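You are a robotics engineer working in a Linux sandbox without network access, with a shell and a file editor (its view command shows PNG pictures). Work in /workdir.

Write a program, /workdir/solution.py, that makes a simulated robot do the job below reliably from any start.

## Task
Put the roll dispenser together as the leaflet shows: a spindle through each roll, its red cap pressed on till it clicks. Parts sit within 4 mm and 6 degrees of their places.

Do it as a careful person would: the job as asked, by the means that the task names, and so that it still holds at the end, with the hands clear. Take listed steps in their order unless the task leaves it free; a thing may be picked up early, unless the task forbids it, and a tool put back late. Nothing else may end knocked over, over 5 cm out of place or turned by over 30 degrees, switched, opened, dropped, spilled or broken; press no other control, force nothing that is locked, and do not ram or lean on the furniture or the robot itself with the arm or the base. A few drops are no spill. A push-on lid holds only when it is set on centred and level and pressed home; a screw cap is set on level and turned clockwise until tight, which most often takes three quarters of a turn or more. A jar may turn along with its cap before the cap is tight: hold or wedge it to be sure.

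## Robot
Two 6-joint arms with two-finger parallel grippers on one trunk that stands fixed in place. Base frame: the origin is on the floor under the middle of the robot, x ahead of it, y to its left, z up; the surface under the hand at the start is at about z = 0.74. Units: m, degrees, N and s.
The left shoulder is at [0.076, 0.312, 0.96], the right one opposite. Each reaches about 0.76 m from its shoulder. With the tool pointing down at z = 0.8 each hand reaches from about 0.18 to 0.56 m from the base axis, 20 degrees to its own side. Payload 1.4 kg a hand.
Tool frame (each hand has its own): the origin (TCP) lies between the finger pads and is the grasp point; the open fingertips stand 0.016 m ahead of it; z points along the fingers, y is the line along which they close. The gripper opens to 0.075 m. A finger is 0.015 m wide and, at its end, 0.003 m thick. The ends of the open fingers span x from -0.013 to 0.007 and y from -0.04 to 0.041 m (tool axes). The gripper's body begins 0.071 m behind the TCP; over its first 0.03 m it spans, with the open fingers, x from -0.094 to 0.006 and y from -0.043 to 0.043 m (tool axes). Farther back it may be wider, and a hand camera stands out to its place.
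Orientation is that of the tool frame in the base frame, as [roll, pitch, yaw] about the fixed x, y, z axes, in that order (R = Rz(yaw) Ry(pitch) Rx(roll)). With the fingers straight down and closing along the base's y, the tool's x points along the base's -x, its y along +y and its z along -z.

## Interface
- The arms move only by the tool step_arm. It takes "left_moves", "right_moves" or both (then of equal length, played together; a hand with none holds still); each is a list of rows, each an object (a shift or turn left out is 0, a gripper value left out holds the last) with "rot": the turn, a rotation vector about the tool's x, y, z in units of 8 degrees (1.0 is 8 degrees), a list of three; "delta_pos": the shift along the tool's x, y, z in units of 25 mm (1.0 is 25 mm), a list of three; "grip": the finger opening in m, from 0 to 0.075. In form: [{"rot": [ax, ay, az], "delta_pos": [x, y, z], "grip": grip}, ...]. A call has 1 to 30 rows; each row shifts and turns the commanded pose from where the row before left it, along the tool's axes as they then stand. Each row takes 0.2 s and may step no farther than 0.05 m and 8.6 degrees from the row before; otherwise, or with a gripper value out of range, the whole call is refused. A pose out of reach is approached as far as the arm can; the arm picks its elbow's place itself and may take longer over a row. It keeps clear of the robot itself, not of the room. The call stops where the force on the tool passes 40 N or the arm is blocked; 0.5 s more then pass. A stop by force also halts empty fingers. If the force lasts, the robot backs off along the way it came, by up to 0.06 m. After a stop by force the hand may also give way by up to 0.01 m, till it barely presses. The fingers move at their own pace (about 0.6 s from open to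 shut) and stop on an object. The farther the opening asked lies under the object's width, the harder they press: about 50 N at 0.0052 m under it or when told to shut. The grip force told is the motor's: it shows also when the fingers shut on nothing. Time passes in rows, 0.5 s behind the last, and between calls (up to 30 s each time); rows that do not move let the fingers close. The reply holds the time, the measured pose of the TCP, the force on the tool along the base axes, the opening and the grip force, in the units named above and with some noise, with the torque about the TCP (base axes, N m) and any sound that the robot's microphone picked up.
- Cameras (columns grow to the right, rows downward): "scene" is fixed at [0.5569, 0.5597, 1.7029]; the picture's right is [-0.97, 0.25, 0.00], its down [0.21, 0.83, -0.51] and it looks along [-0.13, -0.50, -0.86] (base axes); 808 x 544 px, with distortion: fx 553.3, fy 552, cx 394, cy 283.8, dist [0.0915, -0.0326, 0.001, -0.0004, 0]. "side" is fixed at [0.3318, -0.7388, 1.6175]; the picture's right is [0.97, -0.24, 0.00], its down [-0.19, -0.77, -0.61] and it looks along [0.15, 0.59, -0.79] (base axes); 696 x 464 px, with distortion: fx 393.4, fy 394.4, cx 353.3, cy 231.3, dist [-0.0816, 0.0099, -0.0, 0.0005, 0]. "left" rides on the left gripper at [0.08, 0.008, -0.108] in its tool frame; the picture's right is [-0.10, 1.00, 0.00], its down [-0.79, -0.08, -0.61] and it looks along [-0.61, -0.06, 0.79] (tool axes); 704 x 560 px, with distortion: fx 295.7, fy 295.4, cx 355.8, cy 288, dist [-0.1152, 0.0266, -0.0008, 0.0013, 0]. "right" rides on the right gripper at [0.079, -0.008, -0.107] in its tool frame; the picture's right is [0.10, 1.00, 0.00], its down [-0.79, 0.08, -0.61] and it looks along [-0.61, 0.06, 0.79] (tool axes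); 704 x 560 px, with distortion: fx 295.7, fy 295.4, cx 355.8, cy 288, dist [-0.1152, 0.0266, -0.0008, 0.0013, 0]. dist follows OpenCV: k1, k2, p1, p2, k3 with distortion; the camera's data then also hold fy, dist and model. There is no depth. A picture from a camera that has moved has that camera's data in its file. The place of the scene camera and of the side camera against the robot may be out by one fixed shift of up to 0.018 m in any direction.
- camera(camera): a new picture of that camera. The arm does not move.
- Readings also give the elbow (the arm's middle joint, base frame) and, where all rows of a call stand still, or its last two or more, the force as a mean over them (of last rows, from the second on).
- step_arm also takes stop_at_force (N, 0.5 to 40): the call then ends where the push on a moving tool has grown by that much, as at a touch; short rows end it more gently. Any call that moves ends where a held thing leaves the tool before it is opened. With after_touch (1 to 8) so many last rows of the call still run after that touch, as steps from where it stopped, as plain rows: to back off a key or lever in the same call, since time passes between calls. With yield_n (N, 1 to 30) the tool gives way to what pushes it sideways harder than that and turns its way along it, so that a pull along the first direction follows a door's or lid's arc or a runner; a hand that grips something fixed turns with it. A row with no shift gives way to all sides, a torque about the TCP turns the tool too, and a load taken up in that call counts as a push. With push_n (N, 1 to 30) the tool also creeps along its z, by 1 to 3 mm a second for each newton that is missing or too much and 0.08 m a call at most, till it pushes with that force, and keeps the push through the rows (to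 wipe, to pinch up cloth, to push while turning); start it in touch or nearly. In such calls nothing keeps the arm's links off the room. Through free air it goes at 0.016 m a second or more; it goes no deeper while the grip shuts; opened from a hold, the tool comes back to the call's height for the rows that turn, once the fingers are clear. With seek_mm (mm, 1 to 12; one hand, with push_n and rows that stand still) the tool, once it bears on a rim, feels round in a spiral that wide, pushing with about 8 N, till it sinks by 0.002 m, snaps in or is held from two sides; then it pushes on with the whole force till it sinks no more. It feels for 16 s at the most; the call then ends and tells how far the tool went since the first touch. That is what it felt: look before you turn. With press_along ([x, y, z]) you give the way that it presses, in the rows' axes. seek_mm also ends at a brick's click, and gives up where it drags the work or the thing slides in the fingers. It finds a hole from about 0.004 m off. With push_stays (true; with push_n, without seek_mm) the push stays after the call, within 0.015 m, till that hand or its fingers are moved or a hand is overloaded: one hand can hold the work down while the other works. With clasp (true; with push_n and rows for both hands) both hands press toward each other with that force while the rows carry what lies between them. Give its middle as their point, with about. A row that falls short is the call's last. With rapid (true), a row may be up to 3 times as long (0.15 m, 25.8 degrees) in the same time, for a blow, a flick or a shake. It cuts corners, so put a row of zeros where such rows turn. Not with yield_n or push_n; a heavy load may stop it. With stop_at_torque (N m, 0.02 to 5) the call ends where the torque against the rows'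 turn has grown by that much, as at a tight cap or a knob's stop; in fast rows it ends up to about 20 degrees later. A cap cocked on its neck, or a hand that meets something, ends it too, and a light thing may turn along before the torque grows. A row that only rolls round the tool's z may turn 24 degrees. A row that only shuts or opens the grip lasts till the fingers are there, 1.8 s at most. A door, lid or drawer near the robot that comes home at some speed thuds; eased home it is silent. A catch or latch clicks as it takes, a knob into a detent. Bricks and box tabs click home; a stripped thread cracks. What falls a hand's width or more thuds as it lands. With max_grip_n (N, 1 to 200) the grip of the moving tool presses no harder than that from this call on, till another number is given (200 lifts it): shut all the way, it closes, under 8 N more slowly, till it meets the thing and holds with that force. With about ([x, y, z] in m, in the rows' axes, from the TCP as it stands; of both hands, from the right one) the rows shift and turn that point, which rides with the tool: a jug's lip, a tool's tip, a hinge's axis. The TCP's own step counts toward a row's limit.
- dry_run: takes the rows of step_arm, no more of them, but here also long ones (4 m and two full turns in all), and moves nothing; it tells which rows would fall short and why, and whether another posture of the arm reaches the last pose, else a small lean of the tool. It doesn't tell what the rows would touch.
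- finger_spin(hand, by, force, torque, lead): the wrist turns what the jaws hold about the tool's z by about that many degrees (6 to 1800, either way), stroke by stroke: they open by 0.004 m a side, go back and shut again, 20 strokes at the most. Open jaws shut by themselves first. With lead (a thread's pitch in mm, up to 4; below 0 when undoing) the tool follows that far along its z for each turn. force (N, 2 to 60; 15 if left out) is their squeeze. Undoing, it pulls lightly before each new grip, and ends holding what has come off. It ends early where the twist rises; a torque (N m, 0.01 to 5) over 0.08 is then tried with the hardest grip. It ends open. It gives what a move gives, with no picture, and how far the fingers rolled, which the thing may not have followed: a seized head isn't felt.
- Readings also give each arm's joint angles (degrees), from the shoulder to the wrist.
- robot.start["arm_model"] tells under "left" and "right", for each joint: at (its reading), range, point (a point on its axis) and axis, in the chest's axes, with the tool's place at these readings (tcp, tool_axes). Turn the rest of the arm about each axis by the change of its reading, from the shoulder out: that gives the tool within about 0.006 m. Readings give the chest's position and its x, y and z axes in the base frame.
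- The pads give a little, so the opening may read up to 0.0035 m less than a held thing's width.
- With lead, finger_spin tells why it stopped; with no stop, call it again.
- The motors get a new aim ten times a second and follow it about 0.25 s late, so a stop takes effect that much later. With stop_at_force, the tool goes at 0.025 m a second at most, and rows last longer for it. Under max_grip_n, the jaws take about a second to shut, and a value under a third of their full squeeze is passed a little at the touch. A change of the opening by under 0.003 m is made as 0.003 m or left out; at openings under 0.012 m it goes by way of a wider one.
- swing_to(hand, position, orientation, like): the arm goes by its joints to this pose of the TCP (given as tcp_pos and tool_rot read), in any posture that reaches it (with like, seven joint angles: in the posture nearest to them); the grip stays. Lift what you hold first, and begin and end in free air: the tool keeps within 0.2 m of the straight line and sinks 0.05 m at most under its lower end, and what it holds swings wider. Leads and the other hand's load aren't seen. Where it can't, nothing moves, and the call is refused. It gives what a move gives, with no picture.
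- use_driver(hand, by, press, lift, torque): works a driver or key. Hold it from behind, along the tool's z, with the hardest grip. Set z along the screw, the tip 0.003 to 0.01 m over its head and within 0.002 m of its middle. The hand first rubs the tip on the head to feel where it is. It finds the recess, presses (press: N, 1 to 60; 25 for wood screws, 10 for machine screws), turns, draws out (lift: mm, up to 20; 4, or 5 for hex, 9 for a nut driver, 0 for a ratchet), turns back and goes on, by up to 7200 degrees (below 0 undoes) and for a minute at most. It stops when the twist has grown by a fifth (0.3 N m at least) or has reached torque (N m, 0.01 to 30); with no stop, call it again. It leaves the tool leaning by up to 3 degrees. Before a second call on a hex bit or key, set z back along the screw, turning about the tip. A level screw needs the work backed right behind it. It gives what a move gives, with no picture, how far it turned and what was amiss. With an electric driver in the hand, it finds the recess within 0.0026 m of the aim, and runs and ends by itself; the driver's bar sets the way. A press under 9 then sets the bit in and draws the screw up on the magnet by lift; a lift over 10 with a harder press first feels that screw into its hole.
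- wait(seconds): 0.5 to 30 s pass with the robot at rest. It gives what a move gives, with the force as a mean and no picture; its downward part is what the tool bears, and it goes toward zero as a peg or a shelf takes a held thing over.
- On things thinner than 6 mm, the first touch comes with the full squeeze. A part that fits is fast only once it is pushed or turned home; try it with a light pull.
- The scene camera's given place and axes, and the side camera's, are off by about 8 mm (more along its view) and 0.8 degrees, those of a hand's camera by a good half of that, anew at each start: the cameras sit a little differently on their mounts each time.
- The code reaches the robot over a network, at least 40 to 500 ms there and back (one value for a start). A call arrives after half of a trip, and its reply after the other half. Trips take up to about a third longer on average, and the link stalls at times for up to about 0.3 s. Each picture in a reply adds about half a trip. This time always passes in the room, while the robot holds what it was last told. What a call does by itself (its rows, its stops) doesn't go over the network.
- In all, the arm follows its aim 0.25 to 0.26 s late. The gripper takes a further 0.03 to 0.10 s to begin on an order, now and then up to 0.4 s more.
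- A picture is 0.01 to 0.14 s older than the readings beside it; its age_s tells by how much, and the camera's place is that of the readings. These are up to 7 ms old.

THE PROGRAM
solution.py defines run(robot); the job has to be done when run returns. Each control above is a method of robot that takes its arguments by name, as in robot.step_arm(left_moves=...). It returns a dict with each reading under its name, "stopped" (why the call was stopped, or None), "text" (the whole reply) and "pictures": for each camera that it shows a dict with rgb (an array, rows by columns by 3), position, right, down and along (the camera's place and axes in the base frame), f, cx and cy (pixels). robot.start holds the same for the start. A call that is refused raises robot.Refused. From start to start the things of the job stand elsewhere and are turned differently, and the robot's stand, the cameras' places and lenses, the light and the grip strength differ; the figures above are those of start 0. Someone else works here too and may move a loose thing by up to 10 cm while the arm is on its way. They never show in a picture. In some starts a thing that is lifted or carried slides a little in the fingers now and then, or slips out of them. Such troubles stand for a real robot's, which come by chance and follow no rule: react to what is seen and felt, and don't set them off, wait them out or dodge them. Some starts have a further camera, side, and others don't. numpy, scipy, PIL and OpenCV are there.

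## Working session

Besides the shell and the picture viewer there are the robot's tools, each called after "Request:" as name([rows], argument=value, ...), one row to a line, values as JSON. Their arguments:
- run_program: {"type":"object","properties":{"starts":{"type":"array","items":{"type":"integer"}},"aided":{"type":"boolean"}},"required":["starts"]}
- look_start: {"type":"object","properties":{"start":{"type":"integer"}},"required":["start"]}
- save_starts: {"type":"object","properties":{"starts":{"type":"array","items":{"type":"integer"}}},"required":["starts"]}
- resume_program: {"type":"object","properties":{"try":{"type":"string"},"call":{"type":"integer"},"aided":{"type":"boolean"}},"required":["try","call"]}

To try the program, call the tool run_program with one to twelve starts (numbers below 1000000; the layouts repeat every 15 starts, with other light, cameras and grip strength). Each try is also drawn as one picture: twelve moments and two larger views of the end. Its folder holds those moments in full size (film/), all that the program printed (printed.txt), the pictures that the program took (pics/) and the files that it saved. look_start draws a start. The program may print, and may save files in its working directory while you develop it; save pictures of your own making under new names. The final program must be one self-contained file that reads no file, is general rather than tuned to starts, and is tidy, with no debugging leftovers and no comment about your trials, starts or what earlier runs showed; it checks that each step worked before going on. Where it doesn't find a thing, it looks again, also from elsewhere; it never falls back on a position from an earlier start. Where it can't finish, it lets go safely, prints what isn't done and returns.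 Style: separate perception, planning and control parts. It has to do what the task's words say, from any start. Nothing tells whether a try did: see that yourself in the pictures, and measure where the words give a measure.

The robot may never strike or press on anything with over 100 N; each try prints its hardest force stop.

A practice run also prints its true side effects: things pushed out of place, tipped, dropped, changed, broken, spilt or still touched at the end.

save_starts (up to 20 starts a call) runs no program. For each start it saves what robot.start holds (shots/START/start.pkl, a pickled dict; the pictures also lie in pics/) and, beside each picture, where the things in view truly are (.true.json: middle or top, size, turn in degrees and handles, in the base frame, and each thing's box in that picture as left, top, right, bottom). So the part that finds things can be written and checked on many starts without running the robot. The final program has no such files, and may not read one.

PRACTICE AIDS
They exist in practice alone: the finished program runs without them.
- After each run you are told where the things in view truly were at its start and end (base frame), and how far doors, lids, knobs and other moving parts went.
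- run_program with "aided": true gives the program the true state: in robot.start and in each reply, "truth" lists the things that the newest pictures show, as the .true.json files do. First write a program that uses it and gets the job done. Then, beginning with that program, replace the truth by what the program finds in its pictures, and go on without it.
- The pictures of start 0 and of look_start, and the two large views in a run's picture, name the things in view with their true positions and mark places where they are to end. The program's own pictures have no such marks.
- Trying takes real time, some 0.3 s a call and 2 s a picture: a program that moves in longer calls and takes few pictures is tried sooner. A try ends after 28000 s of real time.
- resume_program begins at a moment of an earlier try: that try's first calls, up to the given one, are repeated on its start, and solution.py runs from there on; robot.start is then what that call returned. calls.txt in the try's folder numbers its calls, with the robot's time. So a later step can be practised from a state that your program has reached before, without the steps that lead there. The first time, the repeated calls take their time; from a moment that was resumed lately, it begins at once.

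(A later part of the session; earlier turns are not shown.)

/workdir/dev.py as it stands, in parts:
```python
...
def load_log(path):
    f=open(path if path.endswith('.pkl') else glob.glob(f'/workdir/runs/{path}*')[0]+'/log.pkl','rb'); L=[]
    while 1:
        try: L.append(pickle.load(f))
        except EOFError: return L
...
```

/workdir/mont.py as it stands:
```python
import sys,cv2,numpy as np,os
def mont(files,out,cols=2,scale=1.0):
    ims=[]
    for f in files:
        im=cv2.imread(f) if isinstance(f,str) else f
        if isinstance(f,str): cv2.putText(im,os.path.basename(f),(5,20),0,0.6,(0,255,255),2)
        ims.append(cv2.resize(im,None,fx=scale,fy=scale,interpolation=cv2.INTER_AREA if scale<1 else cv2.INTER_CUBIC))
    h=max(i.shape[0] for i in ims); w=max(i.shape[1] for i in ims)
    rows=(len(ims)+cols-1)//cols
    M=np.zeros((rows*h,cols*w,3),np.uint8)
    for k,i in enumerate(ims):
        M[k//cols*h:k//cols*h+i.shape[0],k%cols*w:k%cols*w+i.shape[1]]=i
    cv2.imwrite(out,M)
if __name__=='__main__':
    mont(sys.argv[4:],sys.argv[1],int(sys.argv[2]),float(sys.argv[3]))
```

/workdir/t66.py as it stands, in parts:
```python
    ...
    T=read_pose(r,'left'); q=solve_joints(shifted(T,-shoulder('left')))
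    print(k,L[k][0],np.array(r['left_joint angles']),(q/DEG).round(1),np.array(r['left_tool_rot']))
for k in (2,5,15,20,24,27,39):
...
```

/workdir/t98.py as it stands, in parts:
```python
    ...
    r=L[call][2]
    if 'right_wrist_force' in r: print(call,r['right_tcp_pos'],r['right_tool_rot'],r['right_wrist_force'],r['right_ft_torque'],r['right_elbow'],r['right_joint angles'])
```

```bash
cd /workdir; cat src/k_job.py
```

```text
# ======================================================================================
# The job
# ======================================================================================
MOST_STEPS, MOST_FAILURES = 70, 6
# How far a part may lie off its place: at first, and in the end. The part of the frame's weight that a hand bears.
WELL_PLACED, JUST_PLACED, FRAME_SHARE = 2.5 * MM, 3.2 * MM, 7.5
# The forces that press a cap on, and the share of them that bears down to keep the spindle in its slots.
PRESSES, HARD_PRESSES, PRESS_DIP = (4, 8, 12, 16, 19, 22, 25, 28, 31), (32, 36, 40), 0.22
# Drawn back this far, a spindle leaves too little of its tip for the cap; and this far, it leaves the far slot.
TIP_TOO_SHORT, TIP_INSIDE = 11 * MM, 20 * MM
SPINDLE_ENDS = ((-SPINDLE_HALF, 0, 0), (KNOB_FACE, 0, 0))
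BAR_HOLES, PEG_LENGTH = ((-0.09, 0, 0), (0.09, 0, 0)), 0.018
BAR_AIMS = np.array([(0, 0), (0, 0), (2, 0), (-2, 0), (1, 1.8), (-1, -1.8), (-1, 1.8), (1, -1.8)]) * MM
# The bar is a little higher than it is wide, which the jaws' opening shows.
BAR_ON_ITS_SIDE = 0.0204
Step = namedtuple('Step', 'title work')


class Job(Handler):
    """Does the leaflet's steps in their order, always the first one that isn't done."""

    def __init__(self, robot):
        super().__init__(robot)
        self.site, self.adjusted = None, dict.fromkeys(ROLLS + SPINDLES, 0)

    def open_steps(self):
        belief = self.belief
        lost = [name for name in ('frame', 'rest', *belief.fallen) if not belief.knows(name)]
        steps = [Step(f'finding the {name}', functools.partial(self.find, name)) for name in lost]
        if not self.frame_is_placed():
            steps.append(Step('setting up the frame', self.place_frame))
        for cradle, name in enumerate(ROLLS):
            if not belief.seated([name], cradle):
                steps.append(Step(f'laying in the {name}', functools.partial(self.seat_roll, cradle)))
            steps += self.adjustments(cradle, WELL_PLACED, most_tries=3)
        for names, work in ((SPINDLES, self.fit_spindle), (CAPS, self.fit_cap)):
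            steps += [Step(f'fitting {name}', work) for name in names[3 - len(self.open_cradles(names)):]]
        if belief.parent.get('bar') != 'frame':
            steps.append(Step('fitting the guide bar', self.fit_bar))
        return steps + [step for cradle in range(3) for step in self.adjustments(cradle, JUST_PLACED)]

    def off_place(self, cradle, limit):
        """The roll or the spindle of a cradle, where it lies farther than this from its place along the axis."""
        belief = self.belief
        roll, spindle = belief.seated([ROLLS[cradle]], cradle), belief.seated(SPINDLES, cradle)
        return ([roll] * bool(roll and abs(belief.local[roll][0, 3]) > limit)
                + [spindle] * bool(spindle and belief.local[spindle][0, 3] > SPINDLE_HOME + max(limit, 3 * MM)))

    def adjustments(self, cradle, limit, most_tries=np.inf):
        return [Step(f'bringing the {name} to its place', functools.partial(self.adjust, name, cradle))
                for name in self.off_place(cradle, limit) if self.adjusted[name] < most_tries]

    def open_cradles(self, names):
        return [cradle for cradle in range(3) if not self.belief.seated(names, cradle)]

    def unfitted(self, names):
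        """Those of the things that aren't in the frame yet; it looks for one if it knows of none."""
        names = [name for name in names if self.belief.parent.get(name) != 'frame']
        if not names:
            raise Trouble('a part sits in the wrong place on the frame')
        if not any(map(self.belief.knows, names)):
            self.find(names[0])
        return [name for name in names if self.belief.knows(name)]

    def run(self):
        failures, checked = Counter(), False
        self.attempt(self.begin)
        for _ in range(MOST_STEPS):
            steps = self.open_steps()
            step = steps[0] if steps else Step('the last look', self.inspect)
            if checked and not steps or failures[step.title] >= MOST_FAILURES:
                break
            worked = self.attempt(step.work)
            if not worked:
                failures[step.title] += 1
                self.clear_hands()
                self.attempt(self.take_stock)
            checked = worked and not steps
        self.clear_hands()
        left = dict.fromkeys(step.title for step in self.open_steps())
        print('Not done: ' + ', '.join(left) if left else 'The dispenser is put together.')

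    @staticmethod
    def attempt(work, *arguments):
        """Returns whether the work went through; no fault may end the program with the hands in the work."""
        try:
            work(*arguments)
            return True
        except Exception as trouble:
            print(f'Setback: {trouble}')
            return False

    def begin(self):
        for camera in (*self.fixed_cameras, *HANDS):
            picture = self.robot.start['pictures'][camera]
            self.eyes.see(camera, picture, self.arms.reading(camera) if camera in HANDS else None)
        self.look_from_afar()
        self.survey()
        self.look_from_afar()
        self.need('frame', 'rest', *ROLLS, 'bar', *CAPS)

    def inspect(self):
        self.look_over(self.belief.pose('frame')[:3, 3])
        self.look_from_afar()

    def take_stock(self):
        """After a setback; whatever has fallen then needs a near look."""
        for camera in self.fixed_cameras:
            self.look(camera)
        for name in self.belief.fallen:
            self.belief.forget(name)

    def clear_hands(self):
        """Lets go of what is only held fast, lays down what is carried, and takes the hands out of the way."""
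        hands = sorted(HANDS, key=lambda hand: bool(self.belief.load(hand)))
        for action, hand in itertools.product((self.empty_hand, self.park), hands):
            self.attempt(action, hand)

    def empty_hand(self, hand):
        belief, name = self.belief, self.belief.load(hand)
        self.arms.exert({hand: NO_PUSH})
        if name and name != 'frame' and belief.knows('frame'):
            try:
                return self.lay_down(hand, spot_station(belief, name, [belief.pose('frame')]))
            except Trouble:
                name = belief.load(hand)
        if name:
            self.set_down_here(hand, name)
        if name or belief.pose(hand)[2, 3] < TABLE + 0.075:
            self.let_go(hand, float(np.clip(belief.opening[hand] + 0.012, END_RELEASE, OPEN)))
        return None

    def set_down_here(self, hand, name):
        """Lowers the load till it touches what is under it."""
        belief, start = self.belief, self.belief.pose(hand)
        drop = belief.pose(name)[2, 3] - stance(name)[2, 3]
        belief.let_fall(name)
        for depth in np.arange(0.01, drop + 0.01, 0.01):
            self.arms.line(hand, shifted(start, EZ * -min(depth, drop)), speed=0.05)
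            if self.arms.miss(hand, shifted(start, EZ * -min(depth, drop))) > 5 * MM:
                break

    def in_frame(self, name):
        return self.belief.relative(name, 'frame')[0]

    def fix_to_frame(self, name, place):
        self.belief.put(name, 'frame', place, spread((2.5, 1, 1), 0.6))

    def line_up(self, hand, place, camera, points, sag=0.0):
        """Brings the load, which may sag in the fingers by some degrees, to a place on the frame by sight."""
        belief, checked = self.belief, False
        for _ in range(4):
            self.go(hand, self.tool_at(hand, place), beside_other=camera != hand)
            load = belief.load(hand)
            belief.loosen(load, sag ** 2 * grip_play(belief.local[load], (1, 0.1, 0.5), (0.1, 1, 0.25)))
            if not self.look(camera, ['frame']) & {'frame', *belief.children('frame')} and not checked:
                self.find('frame')
                checked = True
            self.need('frame')
            if self.load_miss(hand, place, points) < 0.008:
                return self.settle_load(hand, place, 1.5 * MM, points)
        raise Trouble(f'the {belief.load(hand)} does not line up with the frame')

    def tool_at(self, hand, place):
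        return self.tool_for(hand, self.belief.pose('frame') @ place)

    def load_miss(self, hand, place, points=((0, 0, 0),)):
        """How far the worst of these points of the load is from where the place on the frame would have it."""
        return norm(apply(self.in_frame(self.belief.load(hand)), points) - apply(place, points), axis=1).max()

    def settle_load(self, hand, place, tolerance, points=((0, 0, 0),)):
        held = apply(self.belief.local[self.belief.load(hand)], points)
        self.arms.settle(hand, self.tool_at(hand, place), tolerance, held)

    def feel_for(self, hand, across, is_in):
        """Rubs a load that bears on a rim round in ever wider circles, till it is in."""
        for radius in (2.5 * MM, 4.5 * MM):
            if not is_in():
                tool, angles = self.belief.pose(hand), np.arange(13) * np.pi / 6
                circle = np.c_[np.cos(angles), np.sin(angles)] @ self.belief.pose('frame')[:3, across].T * radius
                self.arms.line(hand, *(shifted(tool, shift) for shift in circle), tool, speed=0.025)

    def route_on_frame(self, hand, station):
        return inverse(self.belief.pose('frame')) @ self.route(hand, station)

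    # ---- the frame ----
    def frame_is_placed(self):
        if self.site is None or not self.belief.knows('frame'):
            return False
        twist = twist_between(self.site, self.belief.pose('frame'))
        return bool(self.belief.children('frame')) or norm(twist[:2]) < 0.03 and abs(twist[5]) < 8 * DEG

    def place_frame(self):
        """Brings the frame nearer to its site, or shifts a thing that is in its way."""
        belief = self.belief
        if self.site is None:
            self.site = belief.pose('frame') if belief.children('frame') else choose_site(belief)
            return
        slide = plan_slide(belief, self.site)
        if slide.in_the_way:
            self.shift(slide.in_the_way[0], slide.way)
            return
        hand = self.take('frame', *FITTING['frame'], lambda: [slide_station(plan_slide(belief, self.site))])
        slide = plan_slide(belief, self.site)
        grasp = hand and belief.relative(hand, 'frame')[0]
        choice = hand and not slide.in_the_way and keep_grasp(belief, hand, grasp, [slide_station(slide)])
        if not choice:
            self.site = None
            raise Trouble('the frame cannot be slid to its site')
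        self.slide_frame(hand, slide_station(slide).places[choice.picks[0], ::-1])

    def slide_frame(self, hand, way):
        """The hand bears most of the weight, while the far edge stays on the table."""
        belief, arms = self.belief, self.arms
        belief.grasped('frame', hand)
        local = belief.local['frame']
        tools = way @ inverse(local)
        arms.exert({hand: Push(EZ * FRAME_SHARE, local[:3, 3] * (0, 0.55, 0))})
        arms.line(hand, *shifted(tools, EZ * 0.003), speed=0.06)
        arms.settle(hand, shifted(tools[-1], EZ * 0.003), 4 * MM, TOOL_POINTS)
        arms.exert({hand: NO_PUSH})
        arms.line(hand, flat_pose(0, 0, tools[-1, 2, 3] - belief.pose(hand)[2, 3], 0) @ belief.pose(hand), ease=True)
        belief.laid_down('frame')
        self.let_go(hand, HOLDS['frame'].opening)
        self.confirm(hand, 'frame')

    # ---- the rolls ----
    def seat_roll(self, cradle):
        belief, arms, name = self.belief, self.arms, ROLLS[cradle]

        def station():
            return seat_station(belief, name, on_axis(cradle, up=0.002))
        hand = self.fetch(name, lambda: [station()])
        seat, above = self.route_on_frame(hand, station())
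        self.line_up(hand, above, hand, ((-0.1, 0, 0), (0.1, 0, 0)))
        for height, speed in ((0.022, 0.06), (0.008, 0.05), (-0.002, 0.04)):
            arms.line(hand, self.tool_at(hand, shifted(seat, EZ * height)), speed=speed)
            if self.load_miss(hand, shifted(seat, EZ * height), ((-0.1, 0, 0), (0.1, 0, 0))) > 9 * MM:
                arms.line(hand, self.tool_at(hand, above))
                raise Trouble(f'the {name} does not go down into its cradle')
        self.leave(hand, name, cradle)

    def leave(self, hand, name, cradle):
        """Lets go of a roll or a spindle that lies in its cradle."""
        x = self.in_frame(name)[0, 3]
        self.fix_to_frame(name, on_axis(cradle, x if name in ROLLS else max(x, SPINDLE_STOP)))
        self.let_go(hand, ROLL_RELEASE if name in ROLLS else END_RELEASE)
        self.confirm(hand, name)

    def adjust(self, name, cradle):
        """Moves a roll or a spindle along its cradle."""
        belief = self.belief
        self.adjusted[name] += 1
        if name in SPINDLES and belief.local[name][0, 3] > TIP_INSIDE:
            self.refit_spindle(name, cradle)
        elif hand := self.take(name, *FITTING[name], lambda: []):
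            way = belief.pose('frame')[:3, 0] * ((0.0 if name in ROLLS else SPINDLE_STOP) - belief.local[name][0, 3])
            belief.grasped(name, hand)
            tool = shifted(belief.pose(hand), way + EZ * 0.5 * MM)
            self.arms.line(hand, tool, speed=0.02)
            self.arms.settle(hand, tool, 1 * MM if name in ROLLS else 2 * MM)
            self.leave(hand, name, cradle)
        if name in self.off_place(cradle, JUST_PLACED):
            raise Trouble(f'the {name} is not at its place yet')

    # ---- the spindles ----
    def choose_part(self, names, station):
        """The part and the cradle that go together most easily; where none do, it makes room."""
        belief = self.belief
        for _ in range(4):
            parts = self.unfitted(names)
            pairs = list(itertools.product(parts, self.open_cradles(names)))
            choices = [choose_grasp(belief, *FITTING[name], [pick_station(belief, name), station(belief, name, cradle)])
                       for name, cradle in pairs]
            if any(choices):
                return min(zip(choices, pairs), key=lambda entry: entry[0].cost if entry[0] else np.inf)[1]
            frame = belief.pose('frame')
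            movable = loose_things(belief) + belief.children('rest')
            blocking = [name for name in movable if in_lanes(belief, frame, name)]
            targets = [station(belief, parts[0], cradle) for cradle in self.open_cradles(names)]
            targets = [target for target in targets if choose_grasp(belief, *FITTING[parts[0]], [target])]
            if targets:
                self.shift(parts[0], [frame], targets[:1])
            elif blocking:
                self.shift(blocking[0], [frame])
        raise Trouble(f'the {names[0].split()[0]}s cannot be brought to the frame')

    def fit_spindle(self):
        belief = self.belief
        name, cradle = self.choose_part(SPINDLES, lane_station)
        self.fetch(name, lambda: [lane_station(belief, name, cradle)])
        self.thread(name, cradle)

    def refit_spindle(self, name, cradle):
        if self.take(name, *FITTING[name], lambda: [lane_station(self.belief, name, cradle)]):
            self.belief.grasped(name, 'right')
            self.draw_out(self.lane(name, cradle))
            self.thread(name, cradle)

    def lane(self, name, cradle):
        return Lane(*self.route_on_frame('right', lane_station(self.belief, name, cradle))[:len(Lane._fields)])

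    def thread(self, name, cradle):
        """Puts the spindle in the right hand through the walls' slots and its roll."""
        belief = self.belief
        for aside in (0, 15, -15, 0):
            lane, through = self.lane(name, cradle), False
            self.aim_spindle(lane, aside)
            try:
                through = self.enter(lane) and self.push_home(lane)
            finally:
                if not through and belief.load('right'):
                    self.draw_out(lane)
            if through:
                belief.loosen(ROLLS[cradle], spread((3, 0, 0), 0))
                belief.loosen('frame', lying(2, 0.7))
                return self.leave('right', name, cradle)
        raise Trouble('the spindle does not go through its roll')

    def aim_spindle(self, lane, aside):
        """The left hand's camera finds the tip from the caps' side, then across its last view, till two views agree."""
        belief, name = self.belief, self.belief.load('right')

        def rays(azimuths, tilts):
            return downward(heading(belief.pose('frame')) + np.array(azimuths) * DEG, tilts)
        if not (self.watch_tip(lane, rays((aside - 10, aside, aside + 10), (48, 55, 62)))
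                or self.watch_tip(lane, rays(range(-40, 41, 20), (40, 50, 60, 68)))):
            raise Trouble('the left hand finds no place to watch from')
        self.line_up('right', lane.raised, 'left', SPINDLE_ENDS, sag=4)
        for _ in range(3):
            tip = apply(belief.local[name], SPINDLE_ENDS[0])
            last = unit(apply(belief.pose('right'), tip) - belief.pose('camera left')[:3, 3])
            others = rays(range(-90, 91, 15), (12, 24, 36, 48))
            if self.watch_tip(lane, others[others @ last < np.cos(27 * DEG)]):
                self.line_up('right', lane.raised, 'left', SPINDLE_ENDS)
            if norm(apply(belief.local[name], SPINDLE_ENDS[0]) - tip) < 6 * MM:
                break

    def watch_tip(self, lane, rays):
        """Returns whether the left hand found a view along one of the rays, clear of the right hand's way."""
        belief = self.belief
        points = [*apply(lane.raised, SPINDLE_ENDS), *lattice((0, WALL), CRADLES, [AXIS_HEIGHT])]
        places = lane.home, lane.before_far_slot, lane.deep, lane.midway, lane.raised
        targets, tools = apply(belief.pose('frame'), points), [self.tool_at('right', place) for place in places]
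        postures = belief.joints_for('right', [*tools, backed(tools[0], HOVER), belief.pose('right')])[0]
        view = plan_view(belief, ['left'], targets, rays, (0.22, 0.26, 0.3), postures)
        if view:
            self.go(*view, OPEN, beside_other=True)
        return view is not None

    def slide(self, place, speed=0.025):
        """Moves the spindle; returns whether it got there. Where its tip bumps, the hand lags and nods."""
        try:
            self.arms.line('right', self.tool_at('right', place), speed=speed)
        except Crowded:
            self.park('left')
            self.arms.line('right', self.tool_at('right', place), speed=speed)
        tip, knob = apply(self.in_frame(self.belief.load('right')), SPINDLE_ENDS) - apply(place, SPINDLE_ENDS)
        return knob[0] < 4.5 * MM and abs(tip[1]) < 8 * MM and tip[2] > -8 * MM

    def enter(self, lane):
        """Returns whether the tip went through the near wall and along the roll's core."""
        self.slide(lane.start, 0.05)
        self.settle_load('right', lane.start, 1.5 * MM, SPINDLE_ENDS)
        return (all(map(self.slide, (lane.in_slot, lane.sunk, lane.at_core, lane.entered)))
                and all(self.slide(place, 0.06) for place in (lane.midway, lane.deep, lane.before_far_slot)))

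    def push_home(self, lane):
        """Returns whether the tip found the far slot; where it bumps, it backs off and aims a little aside."""
        for aside, up in ((0, 0), (0, 4), (3.5, 2), (-3.5, 2), (0, 8), (0, -4)):
            before, *steps = (with_tip_moved(place, np.array([0, aside, up]) * MM) for place in lane[3:0:-1])
            self.settle_load('right', before, 2 * MM, SPINDLE_ENDS)
            if all(map(self.slide, steps)):
                self.slide(shifted(lane.home, EX * (SPINDLE_STOP - SPINDLE_HOME - 0.002)))
                return True
            self.arms.line('right', self.tool_at('right', lane.before_far_slot), speed=0.04, ease=True)
            self.look('left')
        return False

    def draw_out(self, lane):
        x = self.in_frame(self.belief.load('right'))[0, 3]
        places = [place for place in lane[:-2] if place[0, 3] > x] + [lane.start, lane.raised]
        self.arms.line('right', *(self.tool_at('right', place) for place in places), speed=0.06, ease=True)

    # ---- the caps ----
    def fit_cap(self):
        belief = self.belief
        for name in self.unfitted(CAPS):
            self.tell_mouth(name)
        name, cradle = self.choose_part(CAPS, cap_station)
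        spindle = belief.seated(SPINDLES, cradle)
        self.fetch(name, lambda: [cap_station(belief, name, cradle)])
        if self.in_frame(name)[0, 3] > CAP_START:
            self.go('left', self.tool_at('left', self.route_on_frame('left', cap_station(belief, name, cradle))[-1]))
        self.hold_knob(spindle)
        clicked = self.press_cap(name, cradle, spindle)
        self.let_go('right', END_RELEASE)
        belief.loosen('frame', lying(6, 2))
        if not clicked:
            belief.mouth_votes[name] = 0.0
            raise Trouble('the cap does not click on')
        self.confirm('left', name)

    def hold_knob(self, spindle):
        """The right hand holds the spindle against the push."""
        belief = self.belief
        ready = self.approach(spindle, lambda _: any_grasp(belief, *FITTING[spindle], [pick_station(belief, spindle)]))
        if ready is None:
            raise Trouble('the right hand cannot reach the knob')
        if self.in_frame(spindle)[0, 3] > TIP_TOO_SHORT:
            raise Trouble(f'the {spindle} does not stand out far enough for its cap')
        self.close_in(*ready, spindle)
        belief.loosen(spindle, spread((1, 0.7, 0.7), 0.3))

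    def press_cap(self, name, cradle, spindle):
        """Returns whether the cap clicked on; the left hand has then let go of it."""
        belief, arms = self.belief, self.arms
        home, start, above = self.route_on_frame('left', cap_station(belief, name, cradle))
        self.go('left', self.tool_at('left', above), beside_other=True)
        for aside, up in ((0, 0), (0, 0), (0, 3), (0, -3), (3, 0), (-3, 0)):
            arms.line('left', self.tool_at('left', start), speed=0.05, ease=True)
            seen = self.look('left', ['frame'])
            if name not in seen or not seen & {'frame', *belief.children('frame')}:
                break
            x = self.in_frame(spindle)[0, 3]
            tip = on_axis(cradle, x - SPINDLE_HALF)[:3, 3] + np.array([0, aside, up]) * MM
            near, on = (pose(tip + EX * way, home[:3, :3]) for way in (-CAP_HALF - 0.006, -0.001))
            arms.line('left', self.tool_at('left', near), speed=0.03)
            self.settle_load('left', near, 0.8 * MM)
            if self.push_on(name, on):
                self.fix_to_frame(name, on_axis(cradle, x + CAP_HOME - SPINDLE_HOME))
                self.let_go('left', END_RELEASE)
                return True
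            arms.line('left', self.tool_at('left', start), speed=0.05, ease=True)
            arms.drop_stale_lead('left')
            arms.line('left', self.tool_at('left', start), self.tool_at('left', above), speed=0.05)
        arms.line('left', self.tool_at('left', above), speed=0.05)
        return False

    def push_on(self, name, place):
        """Slides the cap onto the tip and presses ever harder; returns whether it clicked.

        The robot keeps up only so much of a push, so the last resort is a short sharp one.
        """
        belief, arms = self.belief, self.arms
        clicks, knob, axis = arms.clicks, belief.pose('right')[:3, 3], belief.pose('frame')[:3, 0]

        def shortfall():
            return place[0, 3] - self.in_frame(name)[0, 3] + (belief.pose('right')[:3, 3] - knob) @ axis

        def pushes(force):
            return {'left': Push((axis - EZ * PRESS_DIP) * force, belief.local[name][:3, 3]),
                    'right': Push((-axis - EZ * PRESS_DIP) * force, np.zeros(3))}

        def press(*forces):
            if shortfall() < 6.5 * MM:
                for force in forces:
                    if arms.clicks > clicks or arms.exert(pushes(force), sharply=force in HARD_PRESSES):
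                        break
                arms.relax()
            return arms.clicks > clicks

        def most(forces, is_possible):
            return max((force for force in forces if is_possible(pushes(force))), default=forces[0])
        arms.line('left', self.tool_at('left', place), speed=0.02)
        self.feel_for('left', [1, 2], lambda: shortfall() < 4.5 * MM)
        return press(*PRESSES) or press(most(PRESSES, arms.can_keep), most(HARD_PRESSES, arms.have_room))

    # ---- the guide bar ----
    def fit_bar(self):
        belief, arms = self.belief, self.arms
        hand = self.fetch('bar', lambda: [seat_station(belief, 'bar', BAR_SEAT)])
        if belief.opening[hand] > BAR_ON_ITS_SIDE:
            raise Trouble('the guide bar was taken by the wrong faces')
        seat, above = self.route_on_frame(hand, seat_station(belief, 'bar', BAR_SEAT))
        self.line_up(hand, above, hand, BAR_HOLES)

        def height():
            return apply(self.in_frame('bar'), BAR_HOLES)[:, 2].max() - seat[2, 3]
        dip = np.clip(arms.give(hand, EZ * 14), 8.5 * MM, 13 * MM)

        def is_on():
            return height() < PEG_LENGTH - 0.58 * dip
        for x, y in BAR_AIMS:
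            near, over, on = (shifted(seat, (x, y, PEG_LENGTH + z)) for z in (8 * MM, 3 * MM, -dip))
            arms.line(hand, self.tool_at(hand, near), speed=0.05, ease=True)
            self.look(hand)
            arms.line(hand, self.tool_at(hand, over), speed=0.03)
            self.settle_load(hand, over, 0.8 * MM, BAR_HOLES)
            arms.line(hand, self.tool_at(hand, on), speed=0.025)
            self.feel_for(hand, [0, 1], is_on)
            if is_on():
                arms.line(hand, shifted(belief.pose(hand), EZ * -(height() + 0.002)), speed=0.025)
                self.look(hand)
                if height() < 7 * MM:
                    self.fix_to_frame('bar', BAR_SEAT)
                    self.let_go(hand, BAR_RELEASE)
                    self.confirm(hand, 'bar')
                    return
        arms.line(hand, self.tool_at(hand, above), ease=True)
        raise Trouble('the guide bar does not go onto its pegs')
```

```bash
cd /workdir; cat src/x_dev.py; ls runs/040_start183 | head -30; grep -v '^  ' runs/040_start183/trace.txt | cut -c1-200 | tail -70
```

```text
import pickle, time, os, traceback
np.set_printoptions(precision=1, suppress=True, linewidth=200)
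TW = np.array([MM]*3+[DEG]*3)
KIND={'dispenser frame':['frame'],'spindle rest':['rest'],'food bag refill':['green roll'],'cling film refill':['white roll'],'baking paper refill':['brown roll'],'guide bar':['bar'],'spindle':list(SPINDLES),'end cap':list(CAPS)}
TRACE = open('trace.txt', 'w')
def say(*a):
    print(*a, file=TRACE, flush=True)
class Recorder:
    def __init__(self, robot):
        self.robot, self.start, self.Refused, self.calls = robot, robot.start, robot.Refused, 0
        self.file = open('log.pkl', 'wb'); pickle.dump(('start', {}, robot.start), self.file); self.truth = robot.start.get('truth')
    def __getattr__(self, name):
        def call(**kw):
            r = getattr(self.robot, name)(**kw); self.calls += 1
            pickle.dump((name, kw, r), self.file); self.file.flush()
            if name == 'camera': self.truth = r.get('truth')
            return r
        return call
def short(n): return n.replace('spindle ', 's').replace(' roll', '').replace('ap ', '')
def compare(B, TR, names=THINGS):
    out = []
    for n in names:
        if not B.knows(n): out.append(short(n)+':-'); continue
        T = B.pose(n); c = [t for t in TR or [] if n in KIND.get(t['name'], []) and 'centre' in t]
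        if not c: out.append('%s:(%d,%d,%d/%d)' % (short(n), *(T[:3, 3]/MM).round(), round(heading(T)/DEG))); continue
        t = min(c, key=lambda t: norm(t['centre'][:2]-T[:2, 3])); yaw = t['yaw']-(90 if n in SPINDLES+CAPS else 0)
        d = (apply(T, (0, 0, .029 if n == 'frame' else .012 if n == 'rest' else 0))-t['centre'])/MM
        out.append('%s:%d,%d,%d/%d' % (short(n), *d.round(), round(wrap(heading(T)/DEG-yaw, 180 if n in ROLLS+('bar', 'rest') else 360))))
    return ' '.join(out)
def stack():
    return [f.name for f in traceback.extract_stack() if f.filename.endswith('solution.py') or f.filename == '<string>']
class DevArms(Arms):
    drop = None   # rows of carrying left till the load is let fall
    def play(self, aims, grips=None, **options):
        try:
            hand = next(iter(aims)); load = self.belief.load(hand)
            if self.drop is not None and load and load != 'frame' and len(aims) == 1 and not grips and not norm(self.push[hand].force):
                own = aims[hand]
                if self.drop >= len(own): self.drop -= len(own)
                else:
                    k = self.drop; self.drop = None
                    if k > 27: super().play({hand: own[:k - 5]}); own = own[k - 5:]; k = 5
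                    rows = self.rows(hand, own[:k + 2]); rows[k]['grip'] = min(OPEN, self.belief.opening[hand] + 0.016)
                    self.take(self.robot.step_arm(**{hand + '_moves': rows})); self.aim[hand] = self.belief.read_joints[hand]
                    self.take(self.robot.wait(seconds=0.5))
                    say('DROP', load, 'at', (self.belief.pose(load)[:3, 3] / MM).round())
                    self.belief.opening[hand] = 0.0
                    self.check_loads()
            return super().play(aims, grips, **options)
        finally:
            r, B = self.reply, self.belief
            for h in aims:
                load = B.load(h); rel = ''
                if load and load != 'frame' and B.knows('frame'):
                    T = B.relative(load, 'frame')[0]
                    if norm(T[:3, 3]) < 0.32:
                        rel = 'on frame %s %s' % (apply(T, (-.133, 0, 0) if load in SPINDLES else (-.09, 0, 0) if load not in CAPS else (0, 0, 0))/MM, apply(T, (.111, 0, 0))/MM if load in SPINDLES else apply(T, (.09, 0, 0))/MM if load not in CAPS else T[:3, 0]/DEG)
                say('  %d t%.0f %s %s n%d at%s F%s w%.1f lead%s push%.0f' % (self.robot.calls, r['time'], '>'.join([f.name for f in traceback.extract_stack()][-4:-1]), h[0].upper(), len(aims[h]), (B.pose(h)[:3, 3]/MM).round().astype(int), np.round(r[h+'_wrist_force']).astype(int), r[h+'_width']/MM, np.round(self.spare_lead(h)/DEG).astype(int), norm(self.push[h].force)), rel, r['stopped'] or '', r.get('heard') or '')
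class DevJob(Job):
    def __init__(self, robot):
        super().__init__(Recorder(robot))
        self.arms = DevArms(self.robot, self.belief)
        self.steps_run = 0
    def state(self):
        return ({k: v for k, v in self.belief.__dict__.items() if k != 'shapes'}, {k: v for k, v in self.eyes.__dict__.items() if k != 'belief'},
                {'aim': self.arms.aim, 'push': {h: tuple(p) for h, p in self.arms.push.items()}}, {k: v for k, v in self.__dict__.items() if k not in ('robot', 'belief', 'eyes', 'arms') and not callable(v)})
    def load(self, path):
        b, e, a, j = pickle.load(open(path, 'rb')); self.belief.__dict__.update(b); self.eyes.__dict__.update(e); self.arms.aim = a['aim']; self.__dict__.update(j)
        self.begin = lambda: None
    def glance(self, camera, wanted, choosy):
        picture = self.robot.camera(camera=camera)['pictures'][camera]
        pickle.dump(self.state()+(wanted,), open('pre%d.pkl' % self.robot.calls, 'wb'))
        before, t = set(self.belief.known()), time.process_time()
        seen = self.eyes.see(camera, picture, self.arms.reading(camera) if camera in HANDS else None, wanted, choosy)
        if seen is None: say('%d RETAKE %s %.1fs' % (self.robot.calls, camera, time.process_time()-t)); return None
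        B = self.belief; lost = [n for n in before if not B.knows(n)]
        say('%d LOOK %s by %s %.1fs' % (self.robot.calls, camera, traceback.extract_stack()[-3].name, time.process_time()-t), compare(B, self.robot.truth, [n for n in THINGS if n in seen and n != 'leaflet']),
            *(['MISSED', n] for n in wanted if n not in seen), *(['LOST', n] for n in lost))
        return seen
    def attempt(self, work, *a):
        try:
            work(*a); return True
        except Exception as trouble:
            say('TROUBLE', repr(trouble), [f.name for f in traceback.extract_tb(trouble.__traceback__)]); print('Setback', repr(trouble), 'call', self.robot.calls)
            if not isinstance(trouble, Trouble): say(traceback.format_exc())
            self.troubles = getattr(self, 'troubles', 0) + 1
            if self.troubles > MOST_TROUBLES: raise Enough(str(trouble))
            return False
def traced(name):
    def method(self, *a, **k):
        pickle.dump(self.state(), open('step%d.pkl' % self.robot.calls, 'wb'))
        say('==== %s%s after call %d t%.0f' % (name, a, self.robot.calls, self.arms.reply['time']))
        return getattr(Job, name)(self, *a, **k)
    return method
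for _name in ('look_for_fallen', 'place_frame', 'seat_roll', 'adjust', 'fit_spindle', 'fit_cap', 'fit_bar', 'inspect'):
    setattr(DevJob, _name, traced(_name))
RESUME, MOST_TROUBLES = None, 9
class Enough(Exception): pass
def run(robot):
    job = DevJob(robot)
    if RESUME: job.load(RESUME)
    try: job.run()
    except Exception: traceback.print_exc(limit=-5); say(traceback.format_exc())
    say('END', job.robot.calls, compare(job.belief, job.robot.truth))
    for n in job.belief.children('frame'): say('   ', n, job.belief.local[n][:3, 3]/MM)
calls.txt
film
film.png
log.pkl
pics
pre10.pkl
pre100.pkl
pre112.pkl
pre114.pkl
pre117.pkl
pre12.pkl
pre122.pkl
pre14.pkl
pre140.pkl
pre143.pkl
pre151.pkl
pre153.pkl
pre162.pkl
pre169.pkl
pre17.pkl
pre187.pkl
pre19.pkl
pre196.pkl
pre197.pkl
pre20.pkl
pre206.pkl
pre207.pkl
pre216.pkl
pre217.pkl
pre22.pkl
33 LOOK left by confirm 0.6s frame:-3,-4,0/-1 rest:-5,-6,0/-1 green:0,-3,0/0 brown:1,-4,0/0 bar:-6,-8,0/0 s1:-6,-3,0/-1 s2:-6,-6,0/-1 s3:-6,-6,-1/-1 c1:2,-5,0/-1 c2:3,-4,0/1 c3:1,-3,0/0
==== seat_roll(0,) after call 33 t67
35 LOOK left by confirm 0.7s frame:-3,-4,0/-1 rest:-5,-6,0/0 green:0,-3,0/0 brown:1,-4,0/0 bar:-6,-9,0/-1 s1:-6,-3,0/-1 s2:-6,-6,0/-1 s3:-6,-6,0/-1 c1:2,-4,0/-1 c2:3,-3,0/1 c3:1,-3,0/0
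41 LOOK left by line_up 0.4s frame:-3,-4,0/-1 green:-2,-6,0/-1 brown:1,-4,0/0 bar:-6,-9,0/-1
49 LOOK left by confirm 0.6s frame:-3,-4,0/-1 green:-3,-6,-1/-1 brown:1,-4,0/0 bar:-6,-9,0/-1
==== seat_roll(1,) after call 49 t89
51 LOOK left by confirm 0.3s white:2,-7,0/-1 c1:2,-4,0/-1
59 LOOK left by lay_down 0.3s white:1,-3,3/-1 brown:1,-4,0/0 c1:2,-4,0/-1 c2:3,-3,0/1 c3:1,-3,0/-1
64 LOOK left by confirm 0.3s white:1,-2,0/-1 brown:1,-4,-1/-1 c1:3,-4,-1/-1 c2:3,-3,0/0 c3:2,-3,0/-1
66 LOOK left by confirm 0.5s white:1,-2,0/-1 brown:1,-5,0/-1 c1:3,-4,0/-1 c2:3,-3,0/0 c3:2,-3,0/-1
72 LOOK left by line_up 0.6s frame:-3,-4,0/-1 green:-2,-6,-1/-1 white:-2,-5,0/0 brown:1,-5,0/0 bar:-6,-9,0/-1
81 LOOK left by confirm 0.7s frame:-3,-4,0/-1 green:-2,-6,-1/-1 white:-3,-6,0/-1 brown:1,-5,-1/0 bar:-6,-9,0/-1
==== seat_roll(2,) after call 81 t144
83 LOOK left by confirm 0.5s frame:-3,-4,0/-1 brown:1,-4,-1/0
89 LOOK left by line_up 0.7s frame:-3,-5,0/-1 rest:-5,-6,0/0 green:-2,-6,-1/-1 white:-3,-6,0/-1 brown:-2,-5,0/-1 bar:-6,-9,0/-1 s3:-6,-6,-1/-1
98 LOOK left by confirm 0.6s frame:-3,-5,0/-1 green:-2,-6,-1/-1 white:-2,-6,0/-1 brown:-3,-5,-1/-1 bar:-6,-9,0/-1 s3:-6,-6,-1/-1
==== fit_spindle() after call 98 t173
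100 LOOK right by confirm 0.7s frame:-2,-5,0/-1 rest:-5,-6,0/0 bar:-6,-8,0/-1 s1:-6,-4,0/0 s2:-6,-6,0/-1 s3:-6,-6,-1/-1 c1:2,-4,-1/-1 c2:3,-3,0/0 c3:1,-3,0/-1
112 LOOK left by line_up 0.7s frame:-3,-4,0/-1 rest:-5,-6,0/0 green:-2,-6,-1/-1 white:-2,-6,0/-1 brown:-2,-5,-1/-1 bar:-6,-9,0/-1 s1:-6,-4,0/0 s2:-6,-6,0/-1 s3:-5,0,2/6
114 LOOK left by line_up 0.8s frame:-3,-4,0/-1 rest:-5,-7,0/0 green:-2,-6,-1/-1 white:-2,-6,0/-1 brown:-2,-5,-1/-1 bar:-6,-9,0/-1 s1:-6,-5,0/0 s2:-6,-6,0/-1 s3:-5,-2,2/6
117 LOOK left by line_up 0.7s frame:-3,-4,0/-1 rest:-5,-7,0/0 green:-2,-6,-1/-1 white:-2,-5,0/-1 brown:-2,-4,-1/-1 bar:-6,-9,0/-1 s1:-6,-5,0/0 s2:-5,-6,0/0 s3:-5,-5,-1/6
122 LOOK left by line_up 0.9s frame:-3,-4,0/-1 rest:-5,-7,0/0 green:-2,-6,-1/-1 white:-2,-5,0/-1 brown:-2,-4,-1/-1 bar:-6,-9,0/-1 s1:-6,-5,0/0 s2:-5,-11,-1/0 s3:-4,-6,-1/11
140 LOOK right by confirm 0.7s frame:-3,-3,0/-1 green:-3,-4,-1/-1 white:-1,-4,0/-1 brown:-3,-2,-1/-1 s1:-6,-5,0/0 s3:-3,-2,0/-1 c1:3,-4,-1/-1
==== adjust('brown roll', 2) after call 140 t230
143 LOOK left by confirm 0.7s frame:-3,-4,0/-1 rest:-5,-7,0/0 green:-3,-6,-1/-1 white:-2,-5,0/-1 brown:-3,-4,0/-1 bar:-6,-9,0/-1 s3:-3,-4,0/-1
151 LOOK left by confirm 0.7s frame:-3,-4,1/-1 rest:-5,-6,0/0 green:-3,-6,-1/-1 white:-2,-5,0/-1 brown:-3,-5,-1/-1 bar:-6,-9,0/-1 s3:-3,-4,0/-1
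==== fit_spindle() after call 151 t248
153 LOOK right by confirm 0.5s bar:-7,-9,0/-1 s1:-6,-5,0/0 s2:-7,-7,1/0
162 LOOK left by line_up 0.8s frame:-3,-4,1/-1 rest:-6,-6,0/-1 green:-3,-5,0/-1 white:-2,-5,0/-1 brown:-4,-5,-1/-1 bar:-7,-9,0/-1 s1:-6,-5,0/-1 s2:-5,-8,2/-11
169 LOOK left by line_up 0.8s frame:-3,-4,1/-1 rest:-6,-6,0/-1 green:-3,-5,0/-1 white:-2,-4,0/-1 brown:-4,-4,-1/-1 s1:-6,-5,0/-1 s2:-6,-4,4/-31 s3:-3,-4,1/-1
187 LOOK right by confirm 1.0s frame:-3,-4,1/-1 rest:-6,-6,0/-1 green:-3,-4,0/-1 white:-2,-4,0/-1 brown:-3,-3,-1/-1 bar:-7,-9,0/-1 s2:-3,-5,0/-1 s3:-3,-4,1/-1
==== adjust('green roll', 0) after call 187 t301
TROUBLE Crowded('the left hand was kept short') ['attempt', 'method', 'adjust', 'take', 'approach', 'go', 'park', 'retire', 'travel']
TROUBLE Crowded('the right hand was kept short') ['attempt', 'park', 'retire', 'travel']
TROUBLE Crowded('the left hand was kept short') ['attempt', 'park', 'retire', 'travel']
196 LOOK scene by take_stock 0.7s frame:-3,-4,1/-1 rest:-6,-6,0/-1 green:-3,-4,0/-1 white:-2,-4,0/-1 brown:-4,-4,-1/-1 bar:-6,-9,0/-1 s2:-4,-5,0/0 s3:-3,-4,1/-1 c1:3,-4,-1/-1 c2:3,-3,0/0 c3:2,-3,0/-1
197 LOOK side by take_stock 0.6s frame:-3,-4,1/-1 rest:-6,-6,0/-1 green:-3,-4,0/-1 white:-2,-4,0/-1 brown:-4,-4,-1/-1 bar:-6,-9,0/-1 s2:-4,-5,1/0 s3:-3,-5,1/-1 c1:3,-4,-1/-1 c2:3,-3,0/0 c3:2,-3,0/-1
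==== adjust('green roll', 0) after call 197 t311
TROUBLE Crowded('the left hand was kept short') ['attempt', 'method', 'adjust', 'take', 'approach', 'go', 'park', 'retire', 'travel']
TROUBLE Crowded('the right hand was kept short') ['attempt', 'park', 'retire', 'travel']
TROUBLE Crowded('the left hand was kept short') ['attempt', 'park', 'retire', 'travel']
206 LOOK scene by take_stock 0.7s frame:-3,-4,1/-1 rest:-6,-6,0/-1 green:-3,-4,0/-1 white:-2,-4,0/-1 brown:-4,-4,-1/-1 bar:-6,-9,0/-1 s2:-5,-6,1/0 s3:-3,-5,1/-1 c1:3,-4,-1/-1 c2:3,-3,0/0 c3:2,-3,0/-1
207 LOOK side by take_stock 0.7s frame:-3,-4,1/-1 rest:-6,-6,0/-1 green:-3,-4,0/-1 white:-2,-4,0/-1 brown:-4,-4,-1/-1 bar:-6,-9,0/-1 s2:-4,-6,1/0 s3:-3,-5,1/-1 c1:3,-4,-1/-1 c2:3,-3,0/0 c3:2,-3,0/-1
==== adjust('green roll', 0) after call 207 t320
TROUBLE Crowded('the left hand was kept short') ['attempt', 'method', 'adjust', 'take', 'approach', 'go', 'park', 'retire', 'travel']
TROUBLE Crowded('the right hand was kept short') ['attempt', 'park', 'retire', 'travel']
TROUBLE Crowded('the left hand was kept short') ['attempt', 'park', 'retire', 'travel']
216 LOOK scene by take_stock 0.7s frame:-3,-4,1/-1 rest:-6,-6,0/-1 green:-3,-4,0/-1 white:-2,-4,0/-1 brown:-4,-4,-1/-1 bar:-6,-9,0/-1 s2:-5,-6,1/0 s3:-3,-5,1/-1 c1:3,-4,-1/-1 c2:3,-4,0/0 c3:2,-3,0/-1
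217 LOOK side by take_stock 0.6s frame:-3,-4,1/-1 rest:-6,-6,0/-1 green:-3,-4,0/-1 white:-2,-3,0/-1 brown:-4,-4,-1/-1 bar:-6,-9,0/-1 s2:-4,-6,1/0 s3:-3,-5,1/-1 c1:3,-4,-1/-1 c2:3,-4,0/0 c3:2,-3,0/-1
==== fit_spindle() after call 217 t330
TROUBLE Crowded('the right hand was kept short') ['attempt', 'method', 'fit_spindle', 'fetch', 'take', 'approach', 'go', 'park', 'retire', 'travel']
Traceback (most recent call last):
<run_path>.Crowded: the right hand was kept short

During handling of the above exception, another exception occurred:

Traceback (most recent call last):
<run_path>.Crowded: the left hand was kept short

During handling of the above exception, another exception occurred:

Traceback (most recent call last):
<run_path>.Crowded: the right hand was kept short

During handling of the above exception, another exception occurred:

Traceback (most recent call last):
<run_path>.Enough: the right hand was kept short

END 220 leaflet:(736,83,740/-92) frame:-3,-4,1/-1 rest:-6,-6,0/-1 green:-3,-4,0/-1 white:-2,-3,0/-1 brown:-4,-4,-1/-1 bar:-6,-9,0/-1 s1:-6,-5,0/-1 s2:-4,-6,1/0 s3:-3,-5,1/-1 c1:3,-4,-1/-1 c2:3,-4,0/0 
```

```bash
cd /workdir; grep -E '^  (16[0-9]|18[4-9]|19[0-9]) ' runs/040_start183/trace.txt | cut -c1-170; cat > t101.py <<'E'
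import sys, pickle
from dev import *
log = load_log(sys.argv[1])
for i in range(int(sys.argv[2]), int(sys.argv[3])+1):
    name, kw, r = log[i]
    print(i, name, list(kw), [ (k, len(v)) for k, v in kw.items() if k.endswith('moves')])
    print('   ', r['text'][:int(sys.argv[4]) if len(sys.argv) > 4 else 400].replace('\n', ' | '))
    print('   ', r['left_joint angles'], r['right_joint angles'], r['left_elbow'], r['right_elbow'])
E
python3 t101.py runs/040_start183 186 194 500
```

```text
  160 t265 watch_tip>go>travel L n14 at[440 144 915] F[-4  0  0] w74.8 lead[ 0 -1  1 -1 -1  1] push0   
  161 t266 line_up>go>travel R n3 at[ 479 -251  825] F[ 4 -1 -2] w26.6 lead[ 0  0 -1  0  0  0] push0 on frame [125.5  74.8  78.1] [369.4  76.8  80.2]  
  163 t268 settle_load>settle>line R n1 at[ 478 -249  827] F[ 4 -1 -2] w26.6 lead[ 0  0 -1  0  0  0] push0 on frame [123.5  77.6  82.1] [367.5  76.4  80.9]  
  164 t269 settle_load>settle>line R n1 at[ 479 -251  827] F[-2  0  1] w26.6 lead[ 0  0 -1  0  0  0] push0 on frame [125.3  78.5  80.8] [369.3  77.7  81.3]  
  165 t270 settle_load>settle>line R n1 at[ 476 -250  824] F[ 2  0 -1] w26.7 lead[ 0  0 -1  0  0  1] push0 on frame [124.5  75.6  77.9] [368.5  74.6  78. ]  
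  166 t274 watch_tip>go>travel L n18 at[323  29 926] F[ 0 -1  0] w74.8 lead[ 0 -1  2 -1  1 -1] push0   
  167 t275 go>settle>line R n1 at[ 479 -251  827] F[-1  1  0] w26.7 lead[ 0  1 -1  1  0  1] push0 on frame [125.2  76.9  80. ] [369.2  77.2  80.4]  
  168 t276 go>settle>line R n1 at[ 478 -251  826] F[-1  0  0] w26.7 lead[ 0  1 -1  1  0  0] push0 on frame [125.   75.1  78.4] [369.   76.1  79.7]  
  184 t298 push_home>slide>line R n3 at[445   1 782] F[-2 -2  1] w26.6 lead[ 0  1 -1  0  0 -1] push0 on frame [-132.7   74.1   42. ] [111.3  75.2  38.7]  
  185 t299 leave>let_go>grip R n1 at[448   3 784] F[-2 -2 -1] w41.6 lead[ 0  1 -1  0  0  0] push0   
  186 t301 let_go>back_off>line R n5 at[449 -25 842] F[ 3  0 -1] w41.6 lead[ 0  0 -1  1  0  0] push0   
  188 t304 park>retire>travel R n19 at[ 421 -109  925] F[ 3  0 -1] w41.6 lead[0 0 0 0 0 0] push0   
  189 t305 park>retire>travel L n16 at[322  29 927] F[0 0 0] w74.8 lead[0 0 0 0 0 0] push0   
  190 t306 attempt>empty_hand>exert L n1 at[322  29 927] F[0 0 0] w74.8 lead[0 0 0 0 0 0] push0   
  191 t307 attempt>empty_hand>exert R n1 at[ 421 -109  925] F[1 1 0] w41.6 lead[0 0 0 0 0 0] push0   
  192 t308 park>retire>travel L n16 at[322  29 927] F[0 0 0] w74.8 lead[0 0 0 0 0 0] push0   
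  193 t309 park>retire>travel R n13 at[ 421 -109  925] F[1 0 0] w41.6 lead[0 0 0 0 0 0] push0   
  194 t310 park>retire>travel R n13 at[ 421 -109  925] F[1 1 0] w41.6 lead[0 0 0 0 0 0] push0   
  195 t311 park>retire>travel L n16 at[322  29 927] F[0 0 0] w74.8 lead[0 0 0 0 0 0] push0   
  198 t314 park>retire>travel R n13 at[ 421 -109  925] F[1 0 0] w41.6 lead[0 0 0 0 0 0] push0   
  199 t315 park>retire>travel L n16 at[322  29 927] F[0 0 0] w74.8 lead[0 0 0 0 0 0] push0   Traceback (most recent call last):
  File "/workdir/t101.py", line 3, in <module>
    log = load_log(sys.argv[1])
  File "/workdir/dev.py", line 37, in load_log
    f=open(path if path.endswith('.pkl') else glob.glob(f'/workdir/runs/{path}*')[0]+'/log.pkl','rb'); L=[]
                                              ~~~~~~~~~~~~~~~~~~~~~~~~~~~~~~~~~~~^^^
IndexError: list index out of range
```

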